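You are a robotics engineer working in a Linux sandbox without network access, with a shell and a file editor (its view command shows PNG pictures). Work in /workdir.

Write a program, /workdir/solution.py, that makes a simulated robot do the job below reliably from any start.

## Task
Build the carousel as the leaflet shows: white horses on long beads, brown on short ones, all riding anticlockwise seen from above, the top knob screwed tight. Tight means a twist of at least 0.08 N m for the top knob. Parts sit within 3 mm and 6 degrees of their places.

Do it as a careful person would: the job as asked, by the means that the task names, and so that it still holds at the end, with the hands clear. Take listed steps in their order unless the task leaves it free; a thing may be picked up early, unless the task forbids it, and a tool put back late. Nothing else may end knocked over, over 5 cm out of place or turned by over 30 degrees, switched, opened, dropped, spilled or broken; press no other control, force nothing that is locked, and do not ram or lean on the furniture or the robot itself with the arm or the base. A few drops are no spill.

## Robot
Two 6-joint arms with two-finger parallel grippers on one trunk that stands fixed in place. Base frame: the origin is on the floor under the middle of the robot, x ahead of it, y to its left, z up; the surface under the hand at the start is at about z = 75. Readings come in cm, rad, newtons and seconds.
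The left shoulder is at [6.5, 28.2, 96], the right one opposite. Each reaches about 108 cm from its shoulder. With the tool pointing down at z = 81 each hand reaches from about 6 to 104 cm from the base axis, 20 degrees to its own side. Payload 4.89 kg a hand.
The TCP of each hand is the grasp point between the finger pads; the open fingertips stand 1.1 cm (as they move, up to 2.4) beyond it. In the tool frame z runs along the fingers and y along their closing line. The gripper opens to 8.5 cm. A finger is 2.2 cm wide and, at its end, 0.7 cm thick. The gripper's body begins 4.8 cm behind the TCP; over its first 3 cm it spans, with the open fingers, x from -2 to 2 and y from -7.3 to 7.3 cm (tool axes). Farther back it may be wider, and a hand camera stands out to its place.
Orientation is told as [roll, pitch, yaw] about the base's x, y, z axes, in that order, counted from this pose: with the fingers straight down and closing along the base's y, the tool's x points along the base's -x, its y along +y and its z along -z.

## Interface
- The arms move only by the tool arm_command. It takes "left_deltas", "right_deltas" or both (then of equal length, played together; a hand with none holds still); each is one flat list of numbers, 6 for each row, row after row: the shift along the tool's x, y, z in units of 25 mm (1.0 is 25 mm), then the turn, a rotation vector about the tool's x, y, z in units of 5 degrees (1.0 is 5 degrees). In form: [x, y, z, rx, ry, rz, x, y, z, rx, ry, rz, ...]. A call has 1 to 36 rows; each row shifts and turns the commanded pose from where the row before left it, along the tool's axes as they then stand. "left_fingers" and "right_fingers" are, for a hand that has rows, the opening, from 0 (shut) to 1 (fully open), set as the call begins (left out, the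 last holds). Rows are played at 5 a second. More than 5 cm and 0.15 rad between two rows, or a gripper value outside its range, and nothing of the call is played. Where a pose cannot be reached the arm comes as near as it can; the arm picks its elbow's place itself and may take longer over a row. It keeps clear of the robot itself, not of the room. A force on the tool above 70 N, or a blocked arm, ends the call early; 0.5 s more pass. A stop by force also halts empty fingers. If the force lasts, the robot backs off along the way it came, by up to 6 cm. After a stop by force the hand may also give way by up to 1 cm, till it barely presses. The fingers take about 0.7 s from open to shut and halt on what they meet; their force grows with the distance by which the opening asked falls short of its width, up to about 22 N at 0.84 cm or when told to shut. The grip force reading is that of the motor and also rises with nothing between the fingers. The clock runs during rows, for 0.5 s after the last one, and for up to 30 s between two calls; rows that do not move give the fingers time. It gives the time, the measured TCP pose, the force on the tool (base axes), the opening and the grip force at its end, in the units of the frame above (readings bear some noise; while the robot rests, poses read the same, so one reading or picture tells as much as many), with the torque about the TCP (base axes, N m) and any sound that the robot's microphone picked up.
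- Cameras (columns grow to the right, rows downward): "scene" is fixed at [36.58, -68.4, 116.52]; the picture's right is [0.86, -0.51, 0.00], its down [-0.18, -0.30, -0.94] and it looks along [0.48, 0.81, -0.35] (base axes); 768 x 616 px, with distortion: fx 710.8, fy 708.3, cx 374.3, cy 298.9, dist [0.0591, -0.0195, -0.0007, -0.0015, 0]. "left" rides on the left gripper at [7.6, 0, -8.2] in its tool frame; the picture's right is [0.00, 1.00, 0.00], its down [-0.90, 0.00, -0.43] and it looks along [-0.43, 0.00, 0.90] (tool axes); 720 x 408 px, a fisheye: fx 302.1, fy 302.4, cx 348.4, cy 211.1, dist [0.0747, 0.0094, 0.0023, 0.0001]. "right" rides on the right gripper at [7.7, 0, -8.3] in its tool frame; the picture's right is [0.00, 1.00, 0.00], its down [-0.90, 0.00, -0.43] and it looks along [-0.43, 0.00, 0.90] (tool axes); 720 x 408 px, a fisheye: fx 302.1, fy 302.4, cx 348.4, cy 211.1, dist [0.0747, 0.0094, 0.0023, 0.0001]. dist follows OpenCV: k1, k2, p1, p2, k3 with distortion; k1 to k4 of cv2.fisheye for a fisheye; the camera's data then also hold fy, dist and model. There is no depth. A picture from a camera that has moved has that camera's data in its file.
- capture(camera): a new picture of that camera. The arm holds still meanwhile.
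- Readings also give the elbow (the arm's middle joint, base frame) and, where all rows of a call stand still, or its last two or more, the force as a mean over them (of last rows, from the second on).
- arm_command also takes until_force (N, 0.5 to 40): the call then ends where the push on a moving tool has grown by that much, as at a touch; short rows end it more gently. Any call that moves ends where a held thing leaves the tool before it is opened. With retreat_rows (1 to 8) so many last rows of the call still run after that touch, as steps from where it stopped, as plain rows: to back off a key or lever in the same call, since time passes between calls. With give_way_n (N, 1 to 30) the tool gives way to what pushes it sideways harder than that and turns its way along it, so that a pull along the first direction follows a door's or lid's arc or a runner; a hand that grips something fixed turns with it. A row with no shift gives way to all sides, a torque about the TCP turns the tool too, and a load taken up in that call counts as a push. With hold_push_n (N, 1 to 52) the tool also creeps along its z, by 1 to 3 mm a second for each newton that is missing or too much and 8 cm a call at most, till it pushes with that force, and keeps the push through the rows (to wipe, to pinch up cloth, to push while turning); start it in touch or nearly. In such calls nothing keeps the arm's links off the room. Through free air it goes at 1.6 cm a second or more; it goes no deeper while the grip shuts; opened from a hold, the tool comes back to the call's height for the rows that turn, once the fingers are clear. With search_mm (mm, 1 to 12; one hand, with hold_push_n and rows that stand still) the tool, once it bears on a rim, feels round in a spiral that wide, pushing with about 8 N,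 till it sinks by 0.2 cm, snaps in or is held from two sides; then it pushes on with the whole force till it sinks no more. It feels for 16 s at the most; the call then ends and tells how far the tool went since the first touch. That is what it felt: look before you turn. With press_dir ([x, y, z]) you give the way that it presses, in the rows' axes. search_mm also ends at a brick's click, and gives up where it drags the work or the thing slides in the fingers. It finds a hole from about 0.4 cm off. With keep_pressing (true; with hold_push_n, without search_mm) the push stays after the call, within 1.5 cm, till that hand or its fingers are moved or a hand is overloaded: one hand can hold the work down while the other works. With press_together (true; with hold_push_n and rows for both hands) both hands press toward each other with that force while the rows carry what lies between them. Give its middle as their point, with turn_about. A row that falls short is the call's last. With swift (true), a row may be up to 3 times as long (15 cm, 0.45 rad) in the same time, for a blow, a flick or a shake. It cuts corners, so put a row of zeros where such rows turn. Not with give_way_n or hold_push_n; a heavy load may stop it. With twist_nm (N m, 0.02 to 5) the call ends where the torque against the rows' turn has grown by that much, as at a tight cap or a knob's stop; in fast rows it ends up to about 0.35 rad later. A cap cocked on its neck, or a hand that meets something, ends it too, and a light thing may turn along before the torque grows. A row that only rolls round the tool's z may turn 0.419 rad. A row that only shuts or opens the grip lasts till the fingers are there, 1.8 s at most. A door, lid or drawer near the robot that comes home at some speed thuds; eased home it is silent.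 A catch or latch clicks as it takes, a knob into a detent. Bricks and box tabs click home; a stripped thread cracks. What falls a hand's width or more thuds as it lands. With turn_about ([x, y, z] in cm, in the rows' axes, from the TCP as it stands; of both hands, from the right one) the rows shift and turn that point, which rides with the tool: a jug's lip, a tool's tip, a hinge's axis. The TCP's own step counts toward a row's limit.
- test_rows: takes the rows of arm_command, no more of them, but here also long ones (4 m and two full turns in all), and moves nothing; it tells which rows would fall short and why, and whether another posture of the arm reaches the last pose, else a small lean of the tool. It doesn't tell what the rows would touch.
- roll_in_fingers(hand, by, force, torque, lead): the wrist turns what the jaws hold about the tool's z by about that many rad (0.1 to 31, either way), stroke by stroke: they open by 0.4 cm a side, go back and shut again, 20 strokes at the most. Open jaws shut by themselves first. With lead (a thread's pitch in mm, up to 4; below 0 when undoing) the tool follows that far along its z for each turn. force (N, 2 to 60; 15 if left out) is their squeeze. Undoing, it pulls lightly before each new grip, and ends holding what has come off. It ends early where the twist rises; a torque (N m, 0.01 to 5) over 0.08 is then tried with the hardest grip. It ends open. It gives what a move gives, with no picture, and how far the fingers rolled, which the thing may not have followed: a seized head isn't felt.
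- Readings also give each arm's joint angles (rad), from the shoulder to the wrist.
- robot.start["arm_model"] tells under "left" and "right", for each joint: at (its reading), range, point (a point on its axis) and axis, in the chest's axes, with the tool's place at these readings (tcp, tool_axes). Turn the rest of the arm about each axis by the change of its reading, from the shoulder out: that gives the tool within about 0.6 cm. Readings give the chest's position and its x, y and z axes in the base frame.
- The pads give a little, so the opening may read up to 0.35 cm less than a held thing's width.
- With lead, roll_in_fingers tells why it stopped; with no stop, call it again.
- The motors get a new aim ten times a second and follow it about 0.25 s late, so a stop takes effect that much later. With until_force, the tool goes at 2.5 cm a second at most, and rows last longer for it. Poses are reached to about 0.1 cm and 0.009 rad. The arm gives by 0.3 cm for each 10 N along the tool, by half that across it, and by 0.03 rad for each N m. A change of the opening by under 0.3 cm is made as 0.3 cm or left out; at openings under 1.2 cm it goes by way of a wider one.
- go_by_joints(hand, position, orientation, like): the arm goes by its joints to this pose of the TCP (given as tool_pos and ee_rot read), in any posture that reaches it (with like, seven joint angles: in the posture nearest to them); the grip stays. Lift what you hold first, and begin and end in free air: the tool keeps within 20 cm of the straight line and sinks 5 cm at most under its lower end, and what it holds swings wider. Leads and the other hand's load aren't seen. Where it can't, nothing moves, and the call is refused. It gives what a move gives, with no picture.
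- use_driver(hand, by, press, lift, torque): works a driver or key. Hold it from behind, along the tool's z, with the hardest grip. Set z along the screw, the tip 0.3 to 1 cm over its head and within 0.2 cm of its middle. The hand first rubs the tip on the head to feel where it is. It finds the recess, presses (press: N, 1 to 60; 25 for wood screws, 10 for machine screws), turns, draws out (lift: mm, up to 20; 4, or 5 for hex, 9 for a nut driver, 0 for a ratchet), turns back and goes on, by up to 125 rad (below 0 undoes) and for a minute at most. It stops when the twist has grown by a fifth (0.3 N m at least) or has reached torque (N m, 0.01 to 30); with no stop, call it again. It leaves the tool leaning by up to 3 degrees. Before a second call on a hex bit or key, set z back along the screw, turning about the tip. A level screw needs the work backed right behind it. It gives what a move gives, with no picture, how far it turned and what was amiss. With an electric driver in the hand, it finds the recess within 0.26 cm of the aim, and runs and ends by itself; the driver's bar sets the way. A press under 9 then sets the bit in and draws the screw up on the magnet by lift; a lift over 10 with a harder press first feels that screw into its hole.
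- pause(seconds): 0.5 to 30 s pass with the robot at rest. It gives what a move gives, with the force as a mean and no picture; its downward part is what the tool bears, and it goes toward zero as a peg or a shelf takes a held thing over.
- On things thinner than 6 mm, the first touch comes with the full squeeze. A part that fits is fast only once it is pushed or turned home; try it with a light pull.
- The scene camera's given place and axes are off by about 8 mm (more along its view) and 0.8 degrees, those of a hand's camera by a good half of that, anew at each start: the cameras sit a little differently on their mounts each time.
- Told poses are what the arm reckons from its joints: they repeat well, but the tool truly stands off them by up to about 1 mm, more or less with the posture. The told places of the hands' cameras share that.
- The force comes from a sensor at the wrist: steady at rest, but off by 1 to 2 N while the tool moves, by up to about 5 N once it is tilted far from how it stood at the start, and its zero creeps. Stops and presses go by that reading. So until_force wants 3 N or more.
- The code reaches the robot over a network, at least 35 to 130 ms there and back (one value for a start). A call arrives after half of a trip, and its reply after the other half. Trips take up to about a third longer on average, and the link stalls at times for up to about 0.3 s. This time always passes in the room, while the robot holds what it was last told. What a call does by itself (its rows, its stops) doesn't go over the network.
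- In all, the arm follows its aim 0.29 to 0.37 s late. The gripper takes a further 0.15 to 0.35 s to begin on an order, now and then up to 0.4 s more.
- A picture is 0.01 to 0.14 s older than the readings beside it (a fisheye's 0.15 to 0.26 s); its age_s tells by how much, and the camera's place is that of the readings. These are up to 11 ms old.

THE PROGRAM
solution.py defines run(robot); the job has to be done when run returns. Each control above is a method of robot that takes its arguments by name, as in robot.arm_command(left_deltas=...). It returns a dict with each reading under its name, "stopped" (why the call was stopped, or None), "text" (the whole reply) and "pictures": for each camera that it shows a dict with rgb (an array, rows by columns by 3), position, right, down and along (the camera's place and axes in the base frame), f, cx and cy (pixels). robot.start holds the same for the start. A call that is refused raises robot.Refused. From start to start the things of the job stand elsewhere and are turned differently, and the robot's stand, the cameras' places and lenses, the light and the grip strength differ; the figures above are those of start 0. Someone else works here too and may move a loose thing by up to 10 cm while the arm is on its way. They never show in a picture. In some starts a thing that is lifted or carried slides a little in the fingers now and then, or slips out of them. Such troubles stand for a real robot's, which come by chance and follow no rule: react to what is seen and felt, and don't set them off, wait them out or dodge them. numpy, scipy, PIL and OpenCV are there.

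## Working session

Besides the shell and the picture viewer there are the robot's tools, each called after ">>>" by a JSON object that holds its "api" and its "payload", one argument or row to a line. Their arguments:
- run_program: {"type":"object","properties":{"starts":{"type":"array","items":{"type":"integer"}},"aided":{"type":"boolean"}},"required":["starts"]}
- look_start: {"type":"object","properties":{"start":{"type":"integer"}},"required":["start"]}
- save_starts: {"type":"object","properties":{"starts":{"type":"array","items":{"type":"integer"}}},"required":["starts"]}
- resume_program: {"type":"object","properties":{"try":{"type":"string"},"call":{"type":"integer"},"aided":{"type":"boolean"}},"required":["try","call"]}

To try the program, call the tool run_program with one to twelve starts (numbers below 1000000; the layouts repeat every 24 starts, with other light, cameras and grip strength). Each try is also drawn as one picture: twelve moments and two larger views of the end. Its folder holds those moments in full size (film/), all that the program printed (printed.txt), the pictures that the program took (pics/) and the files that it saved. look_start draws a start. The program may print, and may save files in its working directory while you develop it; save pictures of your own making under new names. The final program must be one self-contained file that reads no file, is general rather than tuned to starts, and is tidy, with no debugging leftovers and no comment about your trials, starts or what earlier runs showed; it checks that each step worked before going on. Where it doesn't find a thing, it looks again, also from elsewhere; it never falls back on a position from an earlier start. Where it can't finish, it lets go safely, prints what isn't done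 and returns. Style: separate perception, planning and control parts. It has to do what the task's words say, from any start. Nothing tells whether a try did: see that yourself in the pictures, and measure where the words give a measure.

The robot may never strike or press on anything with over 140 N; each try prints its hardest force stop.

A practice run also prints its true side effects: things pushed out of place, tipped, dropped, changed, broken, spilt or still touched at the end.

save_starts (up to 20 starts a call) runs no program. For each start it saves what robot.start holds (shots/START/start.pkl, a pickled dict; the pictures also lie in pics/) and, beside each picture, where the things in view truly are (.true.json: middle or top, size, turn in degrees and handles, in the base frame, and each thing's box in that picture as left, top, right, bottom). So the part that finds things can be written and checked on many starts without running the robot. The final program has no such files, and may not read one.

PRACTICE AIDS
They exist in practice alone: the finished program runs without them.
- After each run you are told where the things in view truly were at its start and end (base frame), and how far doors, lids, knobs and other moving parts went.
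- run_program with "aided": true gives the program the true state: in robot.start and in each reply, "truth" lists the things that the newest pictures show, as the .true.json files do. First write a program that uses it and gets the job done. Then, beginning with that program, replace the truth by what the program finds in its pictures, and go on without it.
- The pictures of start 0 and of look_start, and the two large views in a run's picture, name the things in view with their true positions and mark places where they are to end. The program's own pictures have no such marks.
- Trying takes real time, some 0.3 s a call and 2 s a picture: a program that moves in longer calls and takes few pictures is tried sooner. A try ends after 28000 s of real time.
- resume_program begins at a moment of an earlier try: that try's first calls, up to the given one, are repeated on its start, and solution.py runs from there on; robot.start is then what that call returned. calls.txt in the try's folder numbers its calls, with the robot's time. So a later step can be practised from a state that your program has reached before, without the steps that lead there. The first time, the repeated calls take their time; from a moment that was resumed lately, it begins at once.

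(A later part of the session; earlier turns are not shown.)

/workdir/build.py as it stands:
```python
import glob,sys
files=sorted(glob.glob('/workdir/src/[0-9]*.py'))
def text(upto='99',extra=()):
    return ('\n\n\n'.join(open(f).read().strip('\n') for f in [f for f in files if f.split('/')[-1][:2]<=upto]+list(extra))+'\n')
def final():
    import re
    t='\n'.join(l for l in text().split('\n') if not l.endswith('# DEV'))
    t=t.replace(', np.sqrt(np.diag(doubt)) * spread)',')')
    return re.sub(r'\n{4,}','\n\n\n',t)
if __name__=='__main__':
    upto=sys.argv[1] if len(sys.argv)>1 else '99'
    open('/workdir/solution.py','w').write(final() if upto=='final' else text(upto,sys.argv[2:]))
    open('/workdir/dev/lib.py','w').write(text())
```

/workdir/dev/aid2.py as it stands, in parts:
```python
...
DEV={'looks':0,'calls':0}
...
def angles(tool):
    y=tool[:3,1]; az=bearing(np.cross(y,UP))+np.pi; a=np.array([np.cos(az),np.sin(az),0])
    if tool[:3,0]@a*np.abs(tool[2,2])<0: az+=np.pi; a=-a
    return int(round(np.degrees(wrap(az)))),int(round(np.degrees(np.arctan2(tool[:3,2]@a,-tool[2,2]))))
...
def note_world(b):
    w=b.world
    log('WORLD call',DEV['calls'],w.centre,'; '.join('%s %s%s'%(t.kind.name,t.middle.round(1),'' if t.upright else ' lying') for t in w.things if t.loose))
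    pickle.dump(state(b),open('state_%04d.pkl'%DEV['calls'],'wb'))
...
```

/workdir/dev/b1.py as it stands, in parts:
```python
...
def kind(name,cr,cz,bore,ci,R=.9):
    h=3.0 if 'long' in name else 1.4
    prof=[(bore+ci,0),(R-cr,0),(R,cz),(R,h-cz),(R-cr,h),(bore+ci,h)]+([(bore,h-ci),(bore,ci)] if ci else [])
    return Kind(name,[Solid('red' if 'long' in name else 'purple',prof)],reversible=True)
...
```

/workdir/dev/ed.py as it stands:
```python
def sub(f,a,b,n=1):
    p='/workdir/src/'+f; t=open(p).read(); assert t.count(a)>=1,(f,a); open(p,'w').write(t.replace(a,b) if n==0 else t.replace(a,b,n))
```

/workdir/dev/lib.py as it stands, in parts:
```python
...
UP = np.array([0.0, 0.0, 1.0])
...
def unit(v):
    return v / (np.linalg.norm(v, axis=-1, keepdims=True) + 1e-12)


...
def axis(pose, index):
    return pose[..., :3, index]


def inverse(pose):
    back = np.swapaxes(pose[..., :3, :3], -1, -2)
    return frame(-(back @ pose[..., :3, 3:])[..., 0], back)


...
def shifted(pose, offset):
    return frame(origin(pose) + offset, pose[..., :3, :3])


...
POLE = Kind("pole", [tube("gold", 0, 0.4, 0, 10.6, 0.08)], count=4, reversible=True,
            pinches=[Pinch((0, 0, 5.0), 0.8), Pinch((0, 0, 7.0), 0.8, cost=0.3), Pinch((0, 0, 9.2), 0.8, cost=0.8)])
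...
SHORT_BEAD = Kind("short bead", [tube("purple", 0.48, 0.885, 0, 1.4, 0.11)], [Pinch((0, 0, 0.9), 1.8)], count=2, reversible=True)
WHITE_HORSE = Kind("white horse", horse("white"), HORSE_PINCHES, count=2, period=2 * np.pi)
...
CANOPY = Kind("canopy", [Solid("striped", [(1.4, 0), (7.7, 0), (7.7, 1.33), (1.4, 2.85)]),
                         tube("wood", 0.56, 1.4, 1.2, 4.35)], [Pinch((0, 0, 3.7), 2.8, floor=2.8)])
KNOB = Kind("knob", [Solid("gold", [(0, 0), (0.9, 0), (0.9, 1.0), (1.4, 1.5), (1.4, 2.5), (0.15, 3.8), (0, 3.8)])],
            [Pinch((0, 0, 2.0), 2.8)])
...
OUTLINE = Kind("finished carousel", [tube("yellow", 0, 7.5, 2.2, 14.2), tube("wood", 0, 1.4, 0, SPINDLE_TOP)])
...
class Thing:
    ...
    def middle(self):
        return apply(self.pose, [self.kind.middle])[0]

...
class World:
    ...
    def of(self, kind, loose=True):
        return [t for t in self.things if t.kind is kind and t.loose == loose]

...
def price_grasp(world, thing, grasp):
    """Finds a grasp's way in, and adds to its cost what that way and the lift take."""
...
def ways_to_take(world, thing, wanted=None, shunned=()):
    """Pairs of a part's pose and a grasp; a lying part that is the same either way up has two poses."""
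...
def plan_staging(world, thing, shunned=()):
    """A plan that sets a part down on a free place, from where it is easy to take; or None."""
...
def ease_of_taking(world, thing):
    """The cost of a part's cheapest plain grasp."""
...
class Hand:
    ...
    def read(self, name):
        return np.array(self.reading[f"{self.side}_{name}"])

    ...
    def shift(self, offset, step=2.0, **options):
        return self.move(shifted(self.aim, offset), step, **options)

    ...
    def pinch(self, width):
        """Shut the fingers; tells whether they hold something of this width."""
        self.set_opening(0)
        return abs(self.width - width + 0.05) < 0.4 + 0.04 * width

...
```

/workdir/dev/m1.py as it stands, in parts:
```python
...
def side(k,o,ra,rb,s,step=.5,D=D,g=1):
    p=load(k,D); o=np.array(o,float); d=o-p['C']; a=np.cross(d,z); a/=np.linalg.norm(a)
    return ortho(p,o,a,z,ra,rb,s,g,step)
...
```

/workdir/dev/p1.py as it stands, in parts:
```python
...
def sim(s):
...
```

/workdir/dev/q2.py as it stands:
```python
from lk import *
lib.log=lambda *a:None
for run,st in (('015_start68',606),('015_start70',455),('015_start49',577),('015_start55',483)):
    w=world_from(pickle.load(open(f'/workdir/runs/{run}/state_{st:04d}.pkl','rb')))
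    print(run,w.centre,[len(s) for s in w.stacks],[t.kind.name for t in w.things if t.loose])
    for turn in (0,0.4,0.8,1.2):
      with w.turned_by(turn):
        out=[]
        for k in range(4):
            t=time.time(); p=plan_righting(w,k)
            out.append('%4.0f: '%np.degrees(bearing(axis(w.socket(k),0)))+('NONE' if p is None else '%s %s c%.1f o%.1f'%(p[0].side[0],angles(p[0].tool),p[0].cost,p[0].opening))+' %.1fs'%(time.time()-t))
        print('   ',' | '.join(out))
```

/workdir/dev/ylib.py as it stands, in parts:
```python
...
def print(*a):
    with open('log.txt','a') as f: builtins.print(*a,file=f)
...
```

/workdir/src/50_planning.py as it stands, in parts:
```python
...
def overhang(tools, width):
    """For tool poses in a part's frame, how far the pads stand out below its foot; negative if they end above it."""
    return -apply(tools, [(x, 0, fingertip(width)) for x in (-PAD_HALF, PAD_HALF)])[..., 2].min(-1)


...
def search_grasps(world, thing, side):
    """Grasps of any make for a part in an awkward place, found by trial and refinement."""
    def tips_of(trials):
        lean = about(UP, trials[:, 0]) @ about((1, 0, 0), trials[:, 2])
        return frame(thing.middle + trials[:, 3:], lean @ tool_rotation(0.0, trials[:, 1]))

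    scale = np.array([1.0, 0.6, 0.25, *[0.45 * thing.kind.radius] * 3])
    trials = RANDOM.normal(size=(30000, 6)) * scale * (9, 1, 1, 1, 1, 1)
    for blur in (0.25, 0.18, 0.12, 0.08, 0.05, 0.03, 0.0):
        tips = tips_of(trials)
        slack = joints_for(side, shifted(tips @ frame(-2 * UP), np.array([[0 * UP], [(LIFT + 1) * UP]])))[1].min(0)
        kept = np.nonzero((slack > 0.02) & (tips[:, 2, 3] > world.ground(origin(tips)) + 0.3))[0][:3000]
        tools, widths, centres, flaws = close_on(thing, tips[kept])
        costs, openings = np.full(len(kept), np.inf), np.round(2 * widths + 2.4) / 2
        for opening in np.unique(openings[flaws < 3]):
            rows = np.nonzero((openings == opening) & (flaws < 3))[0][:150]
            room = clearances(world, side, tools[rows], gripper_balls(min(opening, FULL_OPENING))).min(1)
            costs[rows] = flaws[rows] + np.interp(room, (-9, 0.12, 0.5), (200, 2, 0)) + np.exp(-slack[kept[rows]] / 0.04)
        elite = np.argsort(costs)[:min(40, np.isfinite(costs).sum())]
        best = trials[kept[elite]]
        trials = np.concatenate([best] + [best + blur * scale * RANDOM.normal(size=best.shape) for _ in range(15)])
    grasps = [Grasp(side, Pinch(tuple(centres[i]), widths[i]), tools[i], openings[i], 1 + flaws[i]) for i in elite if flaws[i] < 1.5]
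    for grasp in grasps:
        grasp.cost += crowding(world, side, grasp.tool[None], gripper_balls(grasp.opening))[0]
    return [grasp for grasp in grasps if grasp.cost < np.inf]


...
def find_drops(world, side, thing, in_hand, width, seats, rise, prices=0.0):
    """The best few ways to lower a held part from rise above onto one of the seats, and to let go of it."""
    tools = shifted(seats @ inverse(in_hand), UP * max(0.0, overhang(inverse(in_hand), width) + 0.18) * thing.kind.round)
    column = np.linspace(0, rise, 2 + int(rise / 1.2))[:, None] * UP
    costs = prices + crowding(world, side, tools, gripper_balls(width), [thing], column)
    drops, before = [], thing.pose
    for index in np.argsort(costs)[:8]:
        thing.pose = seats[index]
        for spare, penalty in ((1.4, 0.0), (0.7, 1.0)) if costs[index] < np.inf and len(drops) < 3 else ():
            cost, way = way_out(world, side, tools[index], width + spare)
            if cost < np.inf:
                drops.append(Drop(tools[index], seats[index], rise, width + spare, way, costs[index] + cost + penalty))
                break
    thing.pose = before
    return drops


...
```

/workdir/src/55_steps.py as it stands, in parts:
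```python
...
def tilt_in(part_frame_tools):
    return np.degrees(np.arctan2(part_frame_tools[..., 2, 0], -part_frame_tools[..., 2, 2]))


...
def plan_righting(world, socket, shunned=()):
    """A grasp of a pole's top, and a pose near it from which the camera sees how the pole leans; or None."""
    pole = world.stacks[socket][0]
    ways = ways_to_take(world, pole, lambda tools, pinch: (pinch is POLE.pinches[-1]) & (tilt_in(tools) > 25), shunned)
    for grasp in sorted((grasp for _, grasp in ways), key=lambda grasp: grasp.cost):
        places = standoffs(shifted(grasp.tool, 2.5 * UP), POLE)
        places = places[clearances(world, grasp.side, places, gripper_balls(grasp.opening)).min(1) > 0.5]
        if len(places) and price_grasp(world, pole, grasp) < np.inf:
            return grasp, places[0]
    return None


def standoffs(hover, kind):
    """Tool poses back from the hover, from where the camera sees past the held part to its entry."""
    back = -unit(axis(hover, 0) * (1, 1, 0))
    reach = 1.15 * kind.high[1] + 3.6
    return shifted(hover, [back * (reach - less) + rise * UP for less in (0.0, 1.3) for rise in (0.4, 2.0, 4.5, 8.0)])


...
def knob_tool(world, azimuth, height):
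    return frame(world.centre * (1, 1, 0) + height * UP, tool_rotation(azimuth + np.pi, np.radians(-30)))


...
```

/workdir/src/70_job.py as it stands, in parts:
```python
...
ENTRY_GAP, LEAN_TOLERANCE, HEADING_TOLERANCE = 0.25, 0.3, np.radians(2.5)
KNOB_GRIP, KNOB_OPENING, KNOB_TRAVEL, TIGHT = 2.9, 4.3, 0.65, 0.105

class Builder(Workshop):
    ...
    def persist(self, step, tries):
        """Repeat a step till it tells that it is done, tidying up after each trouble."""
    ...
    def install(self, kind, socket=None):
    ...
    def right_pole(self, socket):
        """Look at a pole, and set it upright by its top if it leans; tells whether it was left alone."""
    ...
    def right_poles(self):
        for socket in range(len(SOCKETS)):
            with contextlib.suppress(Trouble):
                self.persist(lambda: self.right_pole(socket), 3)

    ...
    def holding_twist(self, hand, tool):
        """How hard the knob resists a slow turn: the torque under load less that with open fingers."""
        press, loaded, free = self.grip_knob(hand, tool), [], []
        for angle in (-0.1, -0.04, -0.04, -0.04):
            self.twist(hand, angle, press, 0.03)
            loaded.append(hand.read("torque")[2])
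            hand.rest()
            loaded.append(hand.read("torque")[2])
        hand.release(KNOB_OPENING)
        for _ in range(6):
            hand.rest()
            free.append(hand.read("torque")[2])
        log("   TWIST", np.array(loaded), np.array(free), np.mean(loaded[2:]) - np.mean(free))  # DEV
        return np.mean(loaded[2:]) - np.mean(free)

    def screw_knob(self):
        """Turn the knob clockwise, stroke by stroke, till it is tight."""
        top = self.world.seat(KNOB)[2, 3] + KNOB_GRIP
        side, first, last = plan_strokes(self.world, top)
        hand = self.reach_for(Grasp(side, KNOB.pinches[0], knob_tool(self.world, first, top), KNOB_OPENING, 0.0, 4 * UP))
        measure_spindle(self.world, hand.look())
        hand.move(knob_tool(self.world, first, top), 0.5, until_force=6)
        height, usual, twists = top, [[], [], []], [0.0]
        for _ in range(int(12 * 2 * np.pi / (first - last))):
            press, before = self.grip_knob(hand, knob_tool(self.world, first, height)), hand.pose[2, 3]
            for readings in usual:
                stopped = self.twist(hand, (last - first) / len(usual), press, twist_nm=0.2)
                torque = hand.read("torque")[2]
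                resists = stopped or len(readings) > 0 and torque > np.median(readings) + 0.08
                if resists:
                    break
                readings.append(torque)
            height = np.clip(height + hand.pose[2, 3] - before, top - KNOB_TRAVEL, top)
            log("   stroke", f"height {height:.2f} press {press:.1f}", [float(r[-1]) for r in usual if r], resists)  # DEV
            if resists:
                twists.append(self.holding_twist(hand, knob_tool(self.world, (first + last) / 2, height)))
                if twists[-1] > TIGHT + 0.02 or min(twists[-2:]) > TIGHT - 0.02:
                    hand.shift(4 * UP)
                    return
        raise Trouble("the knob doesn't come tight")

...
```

View /workdir/v/a.png

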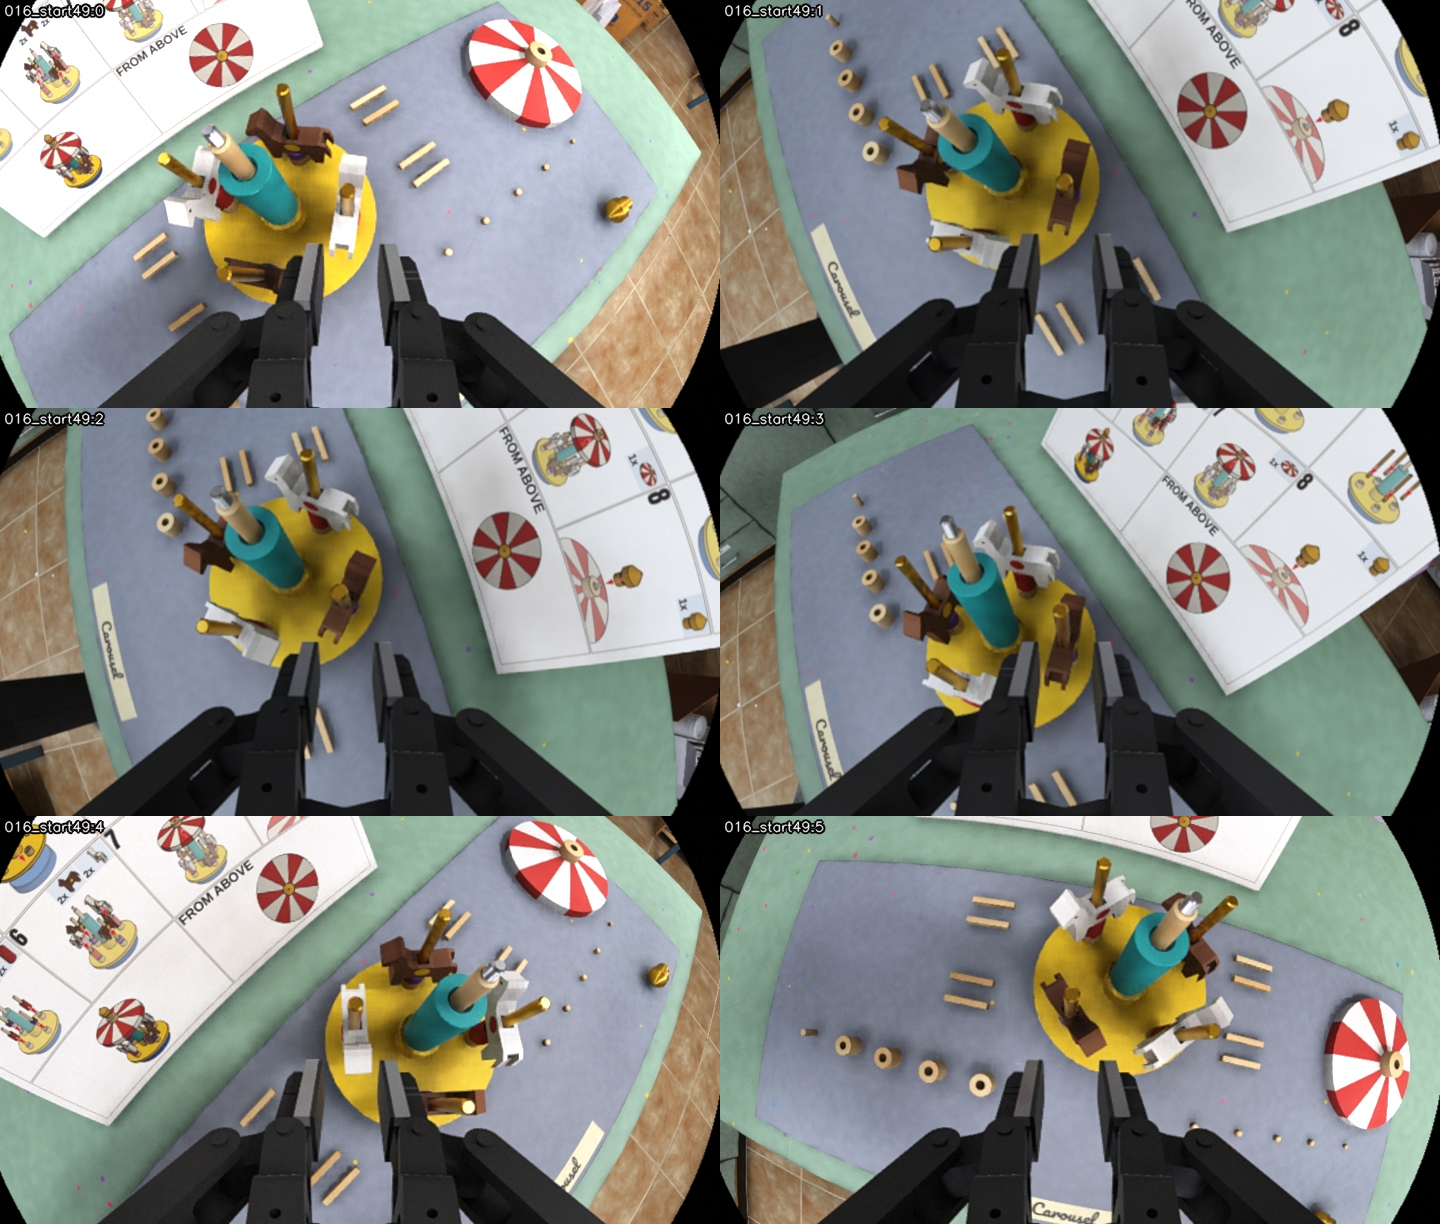

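```bash
cd /workdir/dev; cat > /tmp/e.py <<'E'
from ed import sub
sub('55_steps.py','(pinch is POLE.pinches[-1]) & (tilt_in(tools) > 25), shunned)','(pinch is POLE.pinches[-1]) & (tilt_in(tools) > 40), shunned)')
sub('55_steps.py','''        places = standoffs(shifted(grasp.tool, 2.5 * UP), POLE)
''','''        places = shifted(grasp.tool, 2.5 * UP - np.outer((7.5, 5.0), unit(axis(grasp.tool, 0) * (1, 1, 0))))
''')
sub('70_job.py','self.persist(lambda: self.right_pole(socket), 3)','self.persist(lambda: self.right_pole(socket), 4)')
sub('70_job.py','for angle in (-0.1, -0.04, -0.04, -0.04):','for angle in (-0.1, -0.04, -0.04):')
sub('70_job.py','''    def screw_knob(self):''','''    def is_tight(self, hand, tool):
        """Test the knob, and once more if the answer is close."""
        twist = self.holding_twist(hand, tool)
        return twist > TIGHT + 0.02 or twist > TIGHT - 0.02 and self.holding_twist(hand, tool) > TIGHT - 0.02

    def screw_knob(self):''')
sub('70_job.py','''        height, usual, twists = top, [[], [], []], [0.0]
''','''        height, usual = top, [[] for _ in np.arange(last, first, KNOB_STEP)]
''')
sub('70_job.py','''            if resists:
                twists.append(self.holding_twist(hand, knob_tool(self.world, (first + last) / 2, height)))
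                if twists[-1] > TIGHT + 0.02 or min(twists[-2:]) > TIGHT - 0.02:
                    hand.shift(4 * UP)
                    return
''','''            if resists and self.is_tight(hand, knob_tool(self.world, (first + last) / 2, height)):
                hand.shift(4 * UP)
                return
''')
sub('70_job.py','KNOB_GRIP, KNOB_OPENING, KNOB_TRAVEL, TIGHT = 2.9, 4.3, 0.65, 0.105','KNOB_GRIP, KNOB_OPENING, KNOB_TRAVEL, KNOB_STEP, TIGHT = 2.9, 4.3, 0.65, 0.3, 0.105')
sub('70_job.py','"""Turn the knob clockwise, stroke by stroke, till it is tight."""','"""Turn the knob clockwise till it is tight, in short steps, since from then on the whole carousel turns along."""')
E
PYTHONPATH=. python /tmp/e.py; cat > exp.py <<'E'
b.right_poles(); note_world(b)
b.install(CANOPY); note_world(b)
b.install(KNOB); note_world(b)
b.screw_knob()
DEV['watch']=1
E
cd ..; python build.py 99 dev/aid2.py dev/resume.py; cd dev; OMP_NUM_THREADS=1 python q2.py
```

```text
015_start68 [84.95  4.45 75.9 ] [3, 3, 3, 3] ['canopy', 'knob']
    -116: r (-12, 45) c1.3 o2.3 0.1s |  -26: r (72, 45) c1.3 o2.3 0.1s |   64: l (-36, 45) c1.2 o2.3 0.2s |  154: r (48, 45) c1.0 o2.3 0.1s
     -93: r (0, 45) c1.2 o2.3 0.2s |   -3: r (84, 45) c1.7 o2.3 0.1s |   87: r (-12, 45) c1.4 o2.3 0.1s |  177: r (48, 45) c1.1 o2.3 0.2s
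     -70: r (36, 45) c1.2 o2.3 0.1s |   20: l (-84, 45) c1.3 o2.3 0.2s |  110: l (12, 45) c1.2 o2.3 0.2s | -160: l (-36, 45) c1.0 o2.3 0.1s
     -47: r (48, 45) c1.3 o2.3 0.1s |   43: l (-60, 45) c1.2 o2.3 0.1s |  133: l (24, 45) c1.4 o2.3 0.2s | -137: l (-36, 45) c1.1 o2.3 0.2s
015_start70 [89.94 -0.55 75.9 ] [3, 3, 3, 3] ['canopy', 'knob']
    -116: r (-12, 45) c1.2 o2.3 0.2s |  -26: r (72, 45) c1.4 o2.3 0.1s |   64: l (-36, 45) c1.2 o2.3 0.1s |  154: r (36, 45) c1.0 o2.3 0.1s
     -93: l (0, 45) c1.2 o2.3 0.1s |   -3: r (84, 45) c2.3 o2.3 0.1s |   87: r (-12, 45) c1.3 o2.3 0.1s |  177: r (36, 45) c1.1 o2.3 0.1s
     -71: r (36, 45) c1.2 o2.3 0.1s |   19: l (-72, 45) c1.6 o2.3 0.1s |  109: l (12, 45) c1.3 o2.3 0.2s | -161: l (-48, 45) c1.1 o2.3 0.1s
     -48: r (48, 45) c1.3 o2.3 0.2s |   42: l (-60, 45) c1.2 o2.3 0.1s |  132: r (36, 45) c1.2 o2.3 0.2s | -138: l (0, 45) c1.1 o2.3 0.2s
015_start49 [84.76 -0.64 75.9 ] [3, 3, 3, 3] ['canopy', 'knob']
    -136: l (-36, 45) c1.3 o2.3 0.1s |  -46: r (60, 45) c1.2 o2.3 0.1s |   44: l (-48, 45) c1.3 o2.3 0.1s |  134: l (0, 45) c1.1 o2.3 0.1s
    -113: r (-12, 45) c1.2 o2.3 0.1s |  -23: r (84, 45) c1.3 o2.3 0.1s |   67: l (-36, 45) c1.3 o2.3 0.1s |  157: r (48, 45) c1.1 o2.3 0.1s
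     -90: l (0, 45) c1.3 o2.3 0.1s |    0: l (-84, 45) c1.7 o2.3 0.1s |   90: l (0, 45) c1.3 o2.3 0.1s | -180: l (-48, 45) c1.1 o2.3 0.1s
     -67: r (36, 45) c1.2 o2.3 0.1s |   23: l (-84, 45) c1.3 o2.3 0.1s |  113: l (12, 45) c1.3 o2.3 0.1s | -157: l (-48, 45) c1.0 o2.3 0.1s
015_start55 [84.8  -5.59 75.9 ] [3, 3, 3, 3] ['canopy', 'knob']
     -45: r (48, 45) c1.3 o2.3 0.1s |   45: l (-60, 45) c1.2 o2.3 0.1s |  135: r (36, 45) c1.2 o2.3 0.1s | -135: r (-12, 45) c1.1 o2.3 0.1s
     -22: r (72, 45) c1.5 o2.3 0.1s |   68: l (-36, 45) c1.0 o2.3 0.1s |  158: r (60, 45) c1.4 o2.3 0.1s | -112: r (-12, 45) c1.1 o2.3 0.1s
       1: r (96, 45) c1.9 o2.3 0.1s |   91: l (-36, 45) c1.0 o2.3 0.1s | -179: l (-72, 45) c1.4 o2.3 0.1s |  -89: r (36, 45) c1.0 o2.3 0.1s
      24: l (-72, 45) c1.4 o2.3 0.1s |  114: r (0, 45) c1.0 o2.3 0.1s | -156: l (-48, 45) c1.3 o2.3 0.1s |  -66: r (36, 45) c1.1 o2.3 0.1s
```

```bash
cd /workdir/dev; cat > /tmp/e.py <<'E'
from ed import sub
sub('50_planning.py','''    tools = shifted(seats @ inverse(in_hand), UP * max(0.0, overhang(inverse(in_hand), width) + 0.18) * thing.kind.round)
''','''    fall = np.clip(overhang(inverse(in_hand), width) + 0.18, 0.0, None if thing.kind.round else 0.2)
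    tools = shifted(seats @ inverse(in_hand), fall * UP)
''')
E
PYTHONPATH=. python /tmp/e.py; cd ..; python build.py 99 dev/aid2.py dev/resume.py; cd dev; (OMP_NUM_THREADS=1 python fake2.py 0,1,2,3,4,5,6,7,8,9,10,11 > /tmp/d1.txt 2>&1 &  OMP_NUM_THREADS=1 python fake2.py 12,13,14,15,16,17,18,19,20,21,22,23 > /tmp/d2.txt 2>&1; wait); cat /tmp/d1.txt /tmp/d2.txt | cut -c1-200
```

```text
The carousel is built and its knob is tight.
0 clock 1259 calls 683 pics 78 cpu 18 {'FETCH': 19, 'DRAG': 6, 'ASIDE': 3} [] 
The carousel is built and its knob is tight.
1 clock 1273 calls 703 pics 77 cpu 19 {'FETCH': 18, 'DRAG': 8, 'ASIDE': 2} [] 
The carousel is built and its knob is tight.
2 clock 1325 calls 712 pics 76 cpu 18 {'FETCH': 18, 'DRAG': 7, 'ASIDE': 2} [] 
The carousel is built and its knob is tight.
3 clock 1228 calls 660 pics 70 cpu 17 {'FETCH': 16, 'DRAG': 7, 'ASIDE': 0} [] 
The carousel is built and its knob is tight.
4 clock 1232 calls 663 pics 73 cpu 21 {'FETCH': 17, 'DRAG': 7, 'ASIDE': 1} [] 
The carousel is built and its knob is tight.
5 clock 1294 calls 708 pics 76 cpu 19 {'FETCH': 18, 'DRAG': 7, 'ASIDE': 2} [] 
The carousel is built and its knob is tight.
6 clock 1211 calls 664 pics 72 cpu 16 {'FETCH': 17, 'DRAG': 6, 'ASIDE': 1} [] 
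The carousel is built and its knob is tight.
7 clock 1291 calls 706 pics 79 cpu 23 {'FETCH': 19, 'DRAG': 7, 'ASIDE': 3} [] 
The carousel is built and its knob is tight.
8 clock 1230 calls 680 pics 76 cpu 19 {'FETCH': 18, 'DRAG': 7, 'ASIDE': 2} [] 
The carousel is built and its knob is tight.
9 clock 1282 calls 704 pics 79 cpu 18 {'FETCH': 19, 'DRAG': 7, 'ASIDE': 3} [] 
The carousel is built and its knob is tight.
10 clock 1305 calls 708 pics 79 cpu 21 {'FETCH': 19, 'DRAG': 7, 'ASIDE': 3} [] 
The carousel is built and its knob is tight.
11 clock 1272 calls 693 pics 78 cpu 17 {'FETCH': 19, 'DRAG': 6, 'ASIDE': 3} [] 
The carousel is built and its knob is tight.
12 clock 1113 calls 633 pics 70 cpu 17 {'FETCH': 16, 'DRAG': 7, 'ASIDE': 0} [] 
Stopped: no short bead can be taken. Not done: the beads, the horses, the canopy, the top knob, screwing the knob tight.
13 clock 1206 calls 627 pics 159 cpu 33 {'FETCH': 9, 'DRAG': 2, 'ASIDE': 1} ['TROUBLE Mislaid no short bead can be taken', 'TROUBLE Mislaid no short bead can be taken', 'TROUBLE Mislaid no short bead 
The carousel is built and its knob is tight.
14 clock 1258 calls 682 pics 75 cpu 14 {'FETCH': 18, 'DRAG': 6, 'ASIDE': 2} [] 
The carousel is built and its knob is tight.
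15 clock 1172 calls 649 pics 72 cpu 17 {'FETCH': 17, 'DRAG': 6, 'ASIDE': 1} [] 
The carousel is built and its knob is tight.
16 clock 1225 calls 667 pics 75 cpu 21 {'FETCH': 18, 'DRAG': 6, 'ASIDE': 2} [] 
The carousel is built and its knob is tight.
17 clock 1287 calls 718 pics 82 cpu 20 {'FETCH': 20, 'DRAG': 7, 'ASIDE': 4} [] 
The carousel is built and its knob is tight.
18 clock 1258 calls 702 pics 81 cpu 18 {'FETCH': 20, 'DRAG': 6, 'ASIDE': 4} [] 
The carousel is built and its knob is tight.
19 clock 1271 calls 713 pics 82 cpu 19 {'FETCH': 20, 'DRAG': 7, 'ASIDE': 4} [] 
The carousel is built and its knob is tight.
20 clock 1316 calls 713 pics 82 cpu 26 {'FETCH': 20, 'DRAG': 7, 'ASIDE': 4} [] 
The carousel is built and its knob is tight.
21 clock 1317 calls 712 pics 76 cpu 19 {'FETCH': 18, 'DRAG': 7, 'ASIDE': 2} [] 
The carousel is built and its knob is tight.
22 clock 1340 calls 728 pics 79 cpu 25 {'FETCH': 19, 'DRAG': 7, 'ASIDE': 3} [] 
The carousel is built and its knob is tight.
23 clock 1266 calls 719 pics 82 cpu 20 {'FETCH': 20, 'DRAG': 7, 'ASIDE': 4} [] 
```

>>> {"api": "resume_program", "payload": {
  "try": "015_start49",
  "call": 577,
  "aided": true
}}

```text
start 49: the program ran to its end; ended at 1713 s after 315 calls; force stops 0; side effects: none; picture: runs/017_start49/film.png
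truly, at the start (base frame, cm): carousel deck middle [86.5, 27.0, 77.6], turned -90.0 degrees; centre column middle [64.6, 14.3, 80.1], turned 176.0 degrees; striped canopy middle [86.5, -28.0, 78.1], turned -90.0 degrees; carousel pole middle [74.0, 24.5, 81.2], turned -90.0 degrees; long bead middle [92.6, -16.6, 77.4], turned 76.0 degrees; carousel horse middle [66.3, -7.0, 78.7], turned 37.0 degrees; carousel pole middle [74.0, 19.5, 81.2], turned -90.0 degrees; short bead middle [66.3, -1.4, 76.6], turned 136.0 degrees; carousel horse middle [86.1, -15.2, 78.7], turned 29.0 degrees; carousel pole middle [74.0, 14.5, 81.2], turned -90.0 degrees; long bead middle [74.0, -25.5, 77.4], turned -90.0 degrees; carousel horse middle [67.1, 8.1, 78.7], turned -34.0 degrees; carousel pole middle [74.0, 9.5, 81.2], turned -90.0 degrees; short bead middle [97.6, -10.5, 75.7], turned -68.0 degrees; carousel horse middle [91.8, 11.5, 78.7], turned -109.0 degrees; top knob middle [64.7, -29.8, 77.3], turned -100.0 degrees
truly, at the end (base frame, cm): carousel deck middle [85.0, -0.5, 79.8], turned 78.0 degrees; centre column middle [85.0, -0.5, 85.7], turned 175.0 degrees; striped canopy middle [85.1, -0.5, 90.9], turned -80.0 degrees; carousel pole middle [89.4, 2.3, 84.2], turned 111.0 degrees; long bead middle [89.4, 2.2, 81.8], turned -118.0 degrees; carousel horse middle [80.7, -3.4, 84.6], turned -56.0 degrees; carousel pole middle [87.9, -4.9, 84.2], turned -125.0 degrees; short bead middle [82.2, 3.8, 81.0], turned 130.0 degrees; carousel horse middle [87.9, -4.8, 83.0], turned 36.0 degrees; carousel pole middle [80.7, -3.3, 84.2], turned 171.0 degrees; long bead middle [80.6, -3.3, 81.8], turned -93.0 degrees; carousel horse middle [89.3, 2.3, 84.6], turned 124.0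 degrees; carousel pole middle [82.2, 3.8, 84.2], turned 164.0 degrees; short bead middle [87.8, -4.9, 81.0], turned 49.0 degrees; carousel horse middle [82.1, 3.8, 83.0], turned -147.0 degrees; top knob middle [85.0, -0.5, 95.1], turned -143.0 degrees
```

```bash
cd /workdir; grep "RIGHT\|TROUBLE\|TRUE\|stroke\|TWIST\|   pole\|Traceback" runs/017_start49/log.txt | cut -c1-150 | awk '/TRUE/{c++; if(c>8 && !t) next} /TWIST/{t=1} {print}'
```

```text
TRUE deck 89 [84.9 -0.6] |P-0+0/t0 H+2  |P+0+1/t0 H+1  |P+0-1/t1 H+2  |P-0-3/t3 H+2  
   pole [sup 0.88 n 54] [80.89 -4.07 89.49] lean [-0.17  0.17]
RIGHT 0 left (-36, 45) cost 1.3 [-0.17  0.17  9.89]
TRUE deck 89 [84.9 -0.6] |P-0+0/t0 H+2  |P+0+1/t0 H+1  |P+0-1/t1 H+2  |P-0-3/t3 H+2   base y-91 t0
   pole [sup 0.77 n 68] [88.08 -4.53 89.49] lean [-0.4 -0.3]
RIGHT 1 right (60, 45) cost 1.2 [-0.41 -0.3   9.89]
TRUE deck 89 [84.9 -0.6] |P-0+0/t0 H+2  |P+0+1/t0 H+1  |P+0-1/t1 H+2  |P-0-3/t3 H+2  
TRUE deck 89 [84.9 -0.6] |P-0+0/t0 H+2  |P+0+1/t0 H+1  |P+0-1/t1 H+2  |P-0-3/t4 H+2  
TRUE deck 90 [84.9 -0.6] |P-0-1/t0 H+1  |P+0-0/t0 H+0  |P-0-1/t0 H+1  |P-0-1/t1 H+2  
TRUE deck 90 [84.9 -0.6] |P-0-1/t0 H+1  |P+0-0/t0 H+0  |P-0-1/t0 H+1  |P-0-1/t0 H+2  
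   pole [sup 0.82 n 67] [88.58 -4.23 89.5 ] lean [-0.05 -0.  ]
RIGHT 1 right (60, 45) cost 1.2 [-0.   -0.03  9.9 ]
   pole [sup 0.84 n 58] [88.44  3.09 89.5 ] lean [-0.02  0.04]
RIGHT 2 left (-48, 45) cost 1.3 [-0.02  0.03  9.9 ]
   pole [sup 0.56 n 66] [81.07  3.06 89.5 ] lean [-0.09  0.02]
RIGHT 3 left (0, 45) cost 1.1 [-0.09 -0.01  9.9 ]
TRUE deck 90 [84.9 -0.6] |P+0-1/t0 H+1  |P-0-1/t0 H+0  |P-0-1/t0 H+1  |P+0-0/t0 H+2  
TRUE deck 90 [84.9 -0.6] |P-0-1/t0 H+1  |P+0-0/t0 H+0  |P-0-1/t0 H+1  |P-0-1/t0 H+2  
   stroke height 96.66 press 2.3 [-0.14, -0.14, -0.12, -0.12, -0.07, 0.02, 0.05, 0.04] False
   stroke height 96.62 press 2.3 [-0.1, -0.12, -0.15, -0.09, -0.06, 0.02, 0.05, -0.01] False
   stroke height 96.55 press 2.8 [-0.17, -0.18, -0.1, -0.1, -0.06, -0.06, -0.01, 0.01] False
   stroke height 96.50 press 2.8 [-0.16, -0.14, -0.12, -0.08, -0.01, -0.01, 0.08, 0.08] False
   stroke height 96.46 press 1.9 [-0.12, -0.11, -0.1, -0.1, -0.05, 0.0, 0.07, 0.1] False
   stroke height 96.43 press 2.4 [-0.13, -0.16, -0.11, -0.07, 0.0, 0.01, 0.08, 0.07] False
   stroke height 96.41 press 2.8 [-0.11, -0.15, -0.12, -0.11, 0.0, 0.04, 0.06, 0.13] False
   stroke height 96.36 press 2.1 [-0.11, -0.15, -0.09, -0.11, -0.1, 0.0, 0.02, 0.13] False
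   stroke height 96.31 press 2.4 [-0.08, -0.14, -0.16, -0.16, -0.08, 0.07, 0.1, 0.03] False
   stroke height 96.28 press 2.2 [-0.1, -0.17, -0.11, -0.1, -0.06, 0.05, 0.02, 0.09] False
   stroke height 96.23 press 2.3 [-0.12, -0.18, -0.1, -0.09, 0.0, 0.0, 0.02, 0.04] False
   stroke height 96.18 press 1.3 [-0.15, -0.13, -0.16, -0.05, -0.04, -0.05, 0.1, 0.1] False
   stroke height 96.14 press 1.9 [-0.13, -0.12, -0.13, -0.11, -0.02, -0.02, 0.04, 0.09] False
   stroke height 96.07 press 2.2 [-0.1, -0.09, -0.15, -0.07, -0.02, -0.03, 0.06, 0.1] False
   stroke height 96.05 press 2.5 [-0.16, -0.17, -0.16, -0.08, -0.07, 0.01, 0.06, 0.08] False
   stroke height 96.05 press 2.4 [-0.13, -0.12, -0.1, -0.07, -0.05, 0.02, 0.07, 0.07] False
   stroke height 96.05 press 2.7 [-0.11, -0.12, -0.16, -0.08, -0.03, 0.04, 0.05, 0.11] False
   stroke height 96.05 press 2.1 [-0.09, -0.12, -0.16, -0.08, -0.03, 0.04, 0.05, 0.11] True
   TWIST [0.05 0.03 0.08 0.05 0.06 0.03] [-0.04 -0.05 -0.06 -0.05 -0.05 -0.05] 0.105
TRUE deck 80 [85.  -0.5] |P+0-0/t0 H+1  |P+0-0/t0 H+0  |P-0-1/t0 H+1  |P-0-1/t0 H+2  
TRUE deck 78 [85.  -0.5] |P+0-0/t0 H+2  |P-1+0/t0 H+1  |P-0+1/t0 H+2  |P+1+0/t0 H+3  
TRUE deck 78 [85.  -0.5] |P+0-0/t0 H+1  |P-1+0/t0 H+0  |P-1+0/t0 H+2  |P+1+0/t0 H+3  
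TRUE deck 78 [85.  -0.5] |P+0-0/t0 H+1  |P-1+0/t0 H+0  |P-1+0/t0 H+1  |P+1+0/t0 H+3  
   TWIST [0.12 0.08 0.06 0.05 0.19 0.13] [-0.11 -0.12 -0.12 -0.11 -0.11 -0.09] 0.21749999999999997
```

```bash
cd /workdir/dev; grep -v "^      \.\|LOOK\|peck\|home" /tmp/dry13/log.txt | cut -c1-330 | head -30; cat p1.py | head -40
```

```text
WORLD call 34 [90.   4.5 75.9] deck [96.8 37.6 77.6]; white horse [103.3  -5.7  77.8]; brown horse [91.2 -7.6 78.7]; white horse [70.6 30.6 78.7]; brown horse [71.4  5.3 78.7]; pole [79.  29.5 81.2]; pole [79.  24.5 81.2]; pole [79.  19.5 81.2]; pole [79.  14.5 81.2]; column [74.  15.  80.1]; long bead [69.2 14.4 77.4]; long bea
WORLD call 34 [90.   4.5 75.9] deck [96.8 37.6 77.6]; white horse [103.3  -5.7  77.8]; brown horse [91.2 -7.6 78.7]; white horse [70.6 30.6 78.7]; brown horse [71.4  5.3 78.7]; pole [79.  29.5 81.2]; pole [79.  24.5 81.2]; pole [79.  19.5 81.2]; pole [79.  14.5 81.2]; column [74.  15.  80.1]; long bead [69.2 14.4 77.4]; long bea
FETCH white horse [103.3  -5.7  77.8] right (-2, 44) w 2.4 open 3.5 cost 2.0 [-3.02 -1.33  3.06]
ASIDE white horse [71.  -9.5 75.9] (-13, 44) cost 0.8
FETCH deck [96.8 37.6 77.6] left (-12, 50) w 3.2 open 4.7 cost 0.5 [-1.86  0.4   4.08]
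LINE UP deck None (-29, 50) cost 0.9 open 4.6 [-1.66  0.92  4.08] 8
WORLD call 72 [90.   4.5 75.9] white horse [71.1 -9.6 78.7]; brown horse [91.2 -7.6 78.7]; white horse [70.6 30.6 78.7]; brown horse [71.4  5.3 78.7]; pole [79.  29.5 81.2]; pole [79.  24.5 81.2]; pole [79.  19.5 81.2]; pole [79.  14.5 81.2]; column [74.  15.  80.1]; long bead [69.2 14.4 77.4]; long bead [ 69.3 -28.1  77.4]; sho
FETCH column [74.  15.  80.1] left (12, 30) w 2.7 open 4.2 cost 0.2 [-1.14 -0.24  4.35]
LINE UP column None (5, 30) cost 0.4 open 4.1 [-1.16 -0.1   4.35] 8
WORLD call 92 [90.   4.5 75.9] white horse [71.1 -9.6 78.7]; brown horse [91.2 -7.6 78.7]; white horse [70.6 30.6 78.7]; brown horse [71.4  5.3 78.7]; pole [79.  29.5 81.2]; pole [79.  24.5 81.2]; pole [79.  19.5 81.2]; pole [79.  14.5 81.2]; long bead [69.2 14.4 77.4]; long bead [ 69.3 -28.1  77.4]; short bead [101.    7.8  75.
FETCH pole [79.  29.5 81.2] left (-24, 30) w 0.8 open 2.3 cost 0.2 [-1.06  0.47  4.35]
LINE UP pole 1 (6, 30) cost 0.2 open 2.2 [-1.16 -0.13  4.35] 8
FETCH pole [79.  24.5 81.2] left (-24, 30) w 0.8 open 2.3 cost 0.2 [-1.06  0.47  4.35]
LINE UP pole 0 (-36, 30) cost 0.2 open 2.2 [-0.95  0.68  4.35] 8
DRAG 0 right (0, 30) [87. 87.] 0.0 cost 0.5
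FETCH pole [79.  19.5 81.2] left (-24, 30) w 0.8 open 2.3 cost 0.2 [-1.06  0.47  4.35]
LINE UP pole 3 (-30, 30) cost 0.2 open 2.2 [-1.01  0.57  4.35] 8
DRAG 3 right (0, 30) [90. 90.] 0.0 cost 0.5
FETCH pole [79.  14.5 81.2] left (12, 30) w 0.8 open 2.3 cost 0.2 [-1.14 -0.24  4.35]
LINE UP pole 2 (3, 30) cost 0.2 open 2.2 [-1.16 -0.07  4.35] 8
WORLD call 198 [90.   4.5 75.9] white horse [71.1 -9.6 78.7]; brown horse [91.2 -7.6 78.7]; white horse [70.6 30.6 78.7]; brown horse [71.4  5.3 78.7]; long bead [69.2 14.4 77.4]; long bead [ 69.3 -28.1  77.4]; short bead [101.    7.8  75.7]; short bead [69.7 -1.  76.6]; canopy [ 91.5 -23.   78.1]; knob [ 79.  -26.5  77.8]
FETCH short bead [69.7 -1.  76.6] right (0, 38) w 1.8 open 3.3 cost 0.7 [-1.47 -0.    4.25]
LINE UP short bead 3 (3, 38) cost 1.5 open 3.2 [-1.46 -0.09  4.25] 8
FETCH long bead [ 69.3 -28.1  77.4] right (-180, 38) w 1.8 open 3.3 cost 0.5 [ 1.47 -0.    4.25]
LINE UP long bead 2 (5, 38) cost 1.3 open 3.2 [-1.46 -0.14  4.25] 8
TROUBLE Mislaid no short bead can be taken
WORLD call 275 [90.   4.5 75.9] white horse [71.1 -9.6 78.7]; brown horse [91.2 -7.6 78.7]; white horse [70.6 30.6 78.7]; brown horse [71.4  5.3 78.7]; long bead [69.2 14.4 77.4]; short bead [101.    7.8  75.7]; canopy [ 91.5 -23.   78.1]; knob [ 79.  -26.5  77.8]
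TROUBLE Mislaid no short bead can be taken
WORLD call 307 [90.   4.5 75.9] white horse [71.1 -9.6 78.7]; brown horse [91.2 -7.6 78.7]; white horse [70.6 30.6 78.7]; brown horse [71.4  5.3 78.7]; long bead [69.2 14.4 77.4]; short bead [101.    7.8  75.7]; canopy [ 91.5 -23.   78.1]; knob [ 79.  -26.5  77.8]
TROUBLE Mislaid no short bead can be taken
from data import *
def sim(s):
    w=true_world(truth(s)); H=w.of(WHITE_HORSE)
    pics=pickle.load(open(f'/workdir/shots/{s}/start.pkl','rb'))['pictures']
    sc=[]
    for t in H:
        p=pics['scene']; L=(apply(t.pose,[(1.7,0,3.2),(-1.6,0,2.8),(1,0,2.5)])-p['position'])@np.array([p['right'],p['down'],p['along']]).T
        u=(L[:,:2]/L[:,2:]*p['f']+(p['cx'],p['cy'])).astype(int); u=np.clip(u,0,(767,615)); sc.append(np.median(p['rgb'][u[:,1],u[:,0],2]))
    for i in np.argsort(sc)[:2]: H[i].kind=BROWN_HORSE
    for t in w.things:
        if t.loose and t.kind in(LONG_BEAD,SHORT_BEAD) and not t.upright:
            t.pose=turned(t.pose,t.middle,about(UP,np.pi/2)); t.pose=shifted(t.pose,UP*(w.ground(t.middle[None])[0]+.9-t.middle[2]))
    w.of(LEAFLET,False)[0].pose=frame((w.centre[0]+15.8,0,75.9))
    return w
def move(w,plan,seats,rise,prices=0.):
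    g=plan.grasp; th=plan.thing; th.pose=plan.pose; ih=inverse(g.tool)@th.pose
    a=PARK[g.side]; r1=find_route(w,g.side,a,shifted(g.tool,g.way),gripper_balls(g.opening))
    D=find_drops(w,g.side,th,ih,g.pinch.width,seats,rise,prices)
    if not D: return 'NODROP 99'
    d,c=best_drop(g.side,g.tool,D)
    balls=np.vstack([gripper_balls(g.pinch.width),load_balls(th.kind,ih)]); hov=shifted(d.tool,UP*rise)
    if np.ndim(prices)==0:
        so=[p for p in standoffs(hov,th.kind) if clearances(w,g.side,p[None],balls,[th]).min()>.15]
    else: so=[hov]
    r2=find_route(w,g.side,shifted(g.tool,UP*2.6),so[0],balls,[th]) if so else None
    th.pose=d.part
    r3=find_route(w,g.side,shifted(d.tool,d.way),a,gripper_balls(d.opening))
    return ('' if so else 'NOSTANDOFF ')+''.join('NOROUTE%d '%i for i,r in enumerate((r1,r2,r3)) if r is None)+'%s%s>%s %.1f %.1f'%(g.side[0],angles(g.tool),angles(d.tool),g.cost,g.cost+c)
PARK={s:frame((52,40*g,108),tool_rotation(-0.5*g,0.5)) for s,g in SIDES.items()}
def put(w,kind,socket,out):
    for k in range(9):
        plan=plan_mating(w,kind,socket)
        if plan and not plan.turn: break
        if plan:
            left=plan.turn
            while abs(left)>.05:
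                r=plan_drag(w,left)
                if r is None: out.append('NODRAG'); return False
                out.append('drag%s %d'%(r.grasp.side[0]+str(r.follow),np.degrees(r.angle))); w.move_carousel(turn=r.angle); left-=r.angle
            continue
```

```bash
cd /workdir/dev; cat > q3.py <<'E'
import p1,lib
from lib import *
exec(open('/workdir/dev/aid2.py').read().split('_run=run')[0]); lib.log=lambda *a:None
import time
w=p1.sim(13); b=max(w.of(SHORT_BEAD),key=lambda t:t.middle[0]); print(b.middle,axis(b.pose,2))
h=max(w.of(WHITE_HORSE),key=lambda t:t.middle[0])
for stage in range(2):
  for k in range(3):
    o=Thing(OUTLINE,w.base.pose,loose=False); w.things.append(o); e=ease_of_taking(w,b); w.things.remove(o)
    t=time.time(); p=plan_staging(w,b); print(stage,'later',e,'plan',p and (p.grasp.side,angles(p.grasp.tool),p.cost,p.grasp.opening,p.grasp.pinch.width),time.time()-t)
    ways=ways_to_take(w,b,fit_for_standing); print(len(ways),sorted([(round(g.cost,1),round(price_grasp(w,b,g),1),g.side[0],angles(g.tool)) for _,g in ways])[:6])
  w.things.remove(h) if stage==0 else 0
E
OMP_NUM_THREADS=1 python q3.py; grep "FETCH\|ASIDE\|TROUBLE" ../runs/014_start13/log.txt | cut -c1-150; grep WORLD ../runs/014_start13/log.txt | head -1 | tr ';' '\n' | grep short
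```

```text
[101.    7.8  75.7] [0. 0. 1.]
0 later inf plan None 1.1835930347442627
0 []
0 later inf plan ('left', (170, -30), np.float64(3.7609736341885034), np.float64(3.0), np.float64(1.8339424331466871)) 1.1712863445281982
0 []
0 later inf plan None 1.2346792221069336
0 []
1 later inf plan None 1.1656663417816162
0 []
1 later inf plan None 1.2923455238342285
0 []
1 later inf plan None 1.2171351909637451
0 []
FETCH white horse [103.15  -5.74  77.79] right (-2, 44) w 2.2 open 3.5 cost 1.8 [-1.67 -0.37  4.16]
ASIDE white horse [70.88 -9.54 75.9 ] (-14, 43) cost 0.8
FETCH short bead [100.9    7.77  75.69] left (176, -29) w 1.9 open 3.0 cost 3.7 [-1.13  0.19  4.35]
ASIDE short bead [69.88 22.46 75.9 ] (-172, -29) cost 1.2
 short bead [69.6 -1.  76.6]
 short bead [100.9   7.8  75.7]
```

```bash
cd /workdir/dev; cat > /tmp/e.py <<'E'
from ed import sub
sub('50_planning.py','[0][:150]','[0][:640]')
E
PYTHONPATH=. python /tmp/e.py; cd ..; python build.py 99 dev/aid2.py; cd dev; OMP_NUM_THREADS=1 python q3.py | grep later
```

```text
0 later inf plan None 1.7323052883148193
0 later inf plan None 1.5628767013549805
0 later inf plan None 1.789752721786499
1 later inf plan None 1.4651203155517578
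1 later inf plan None 1.7065701484680176
1 later inf plan None 1.5591411590576172
```

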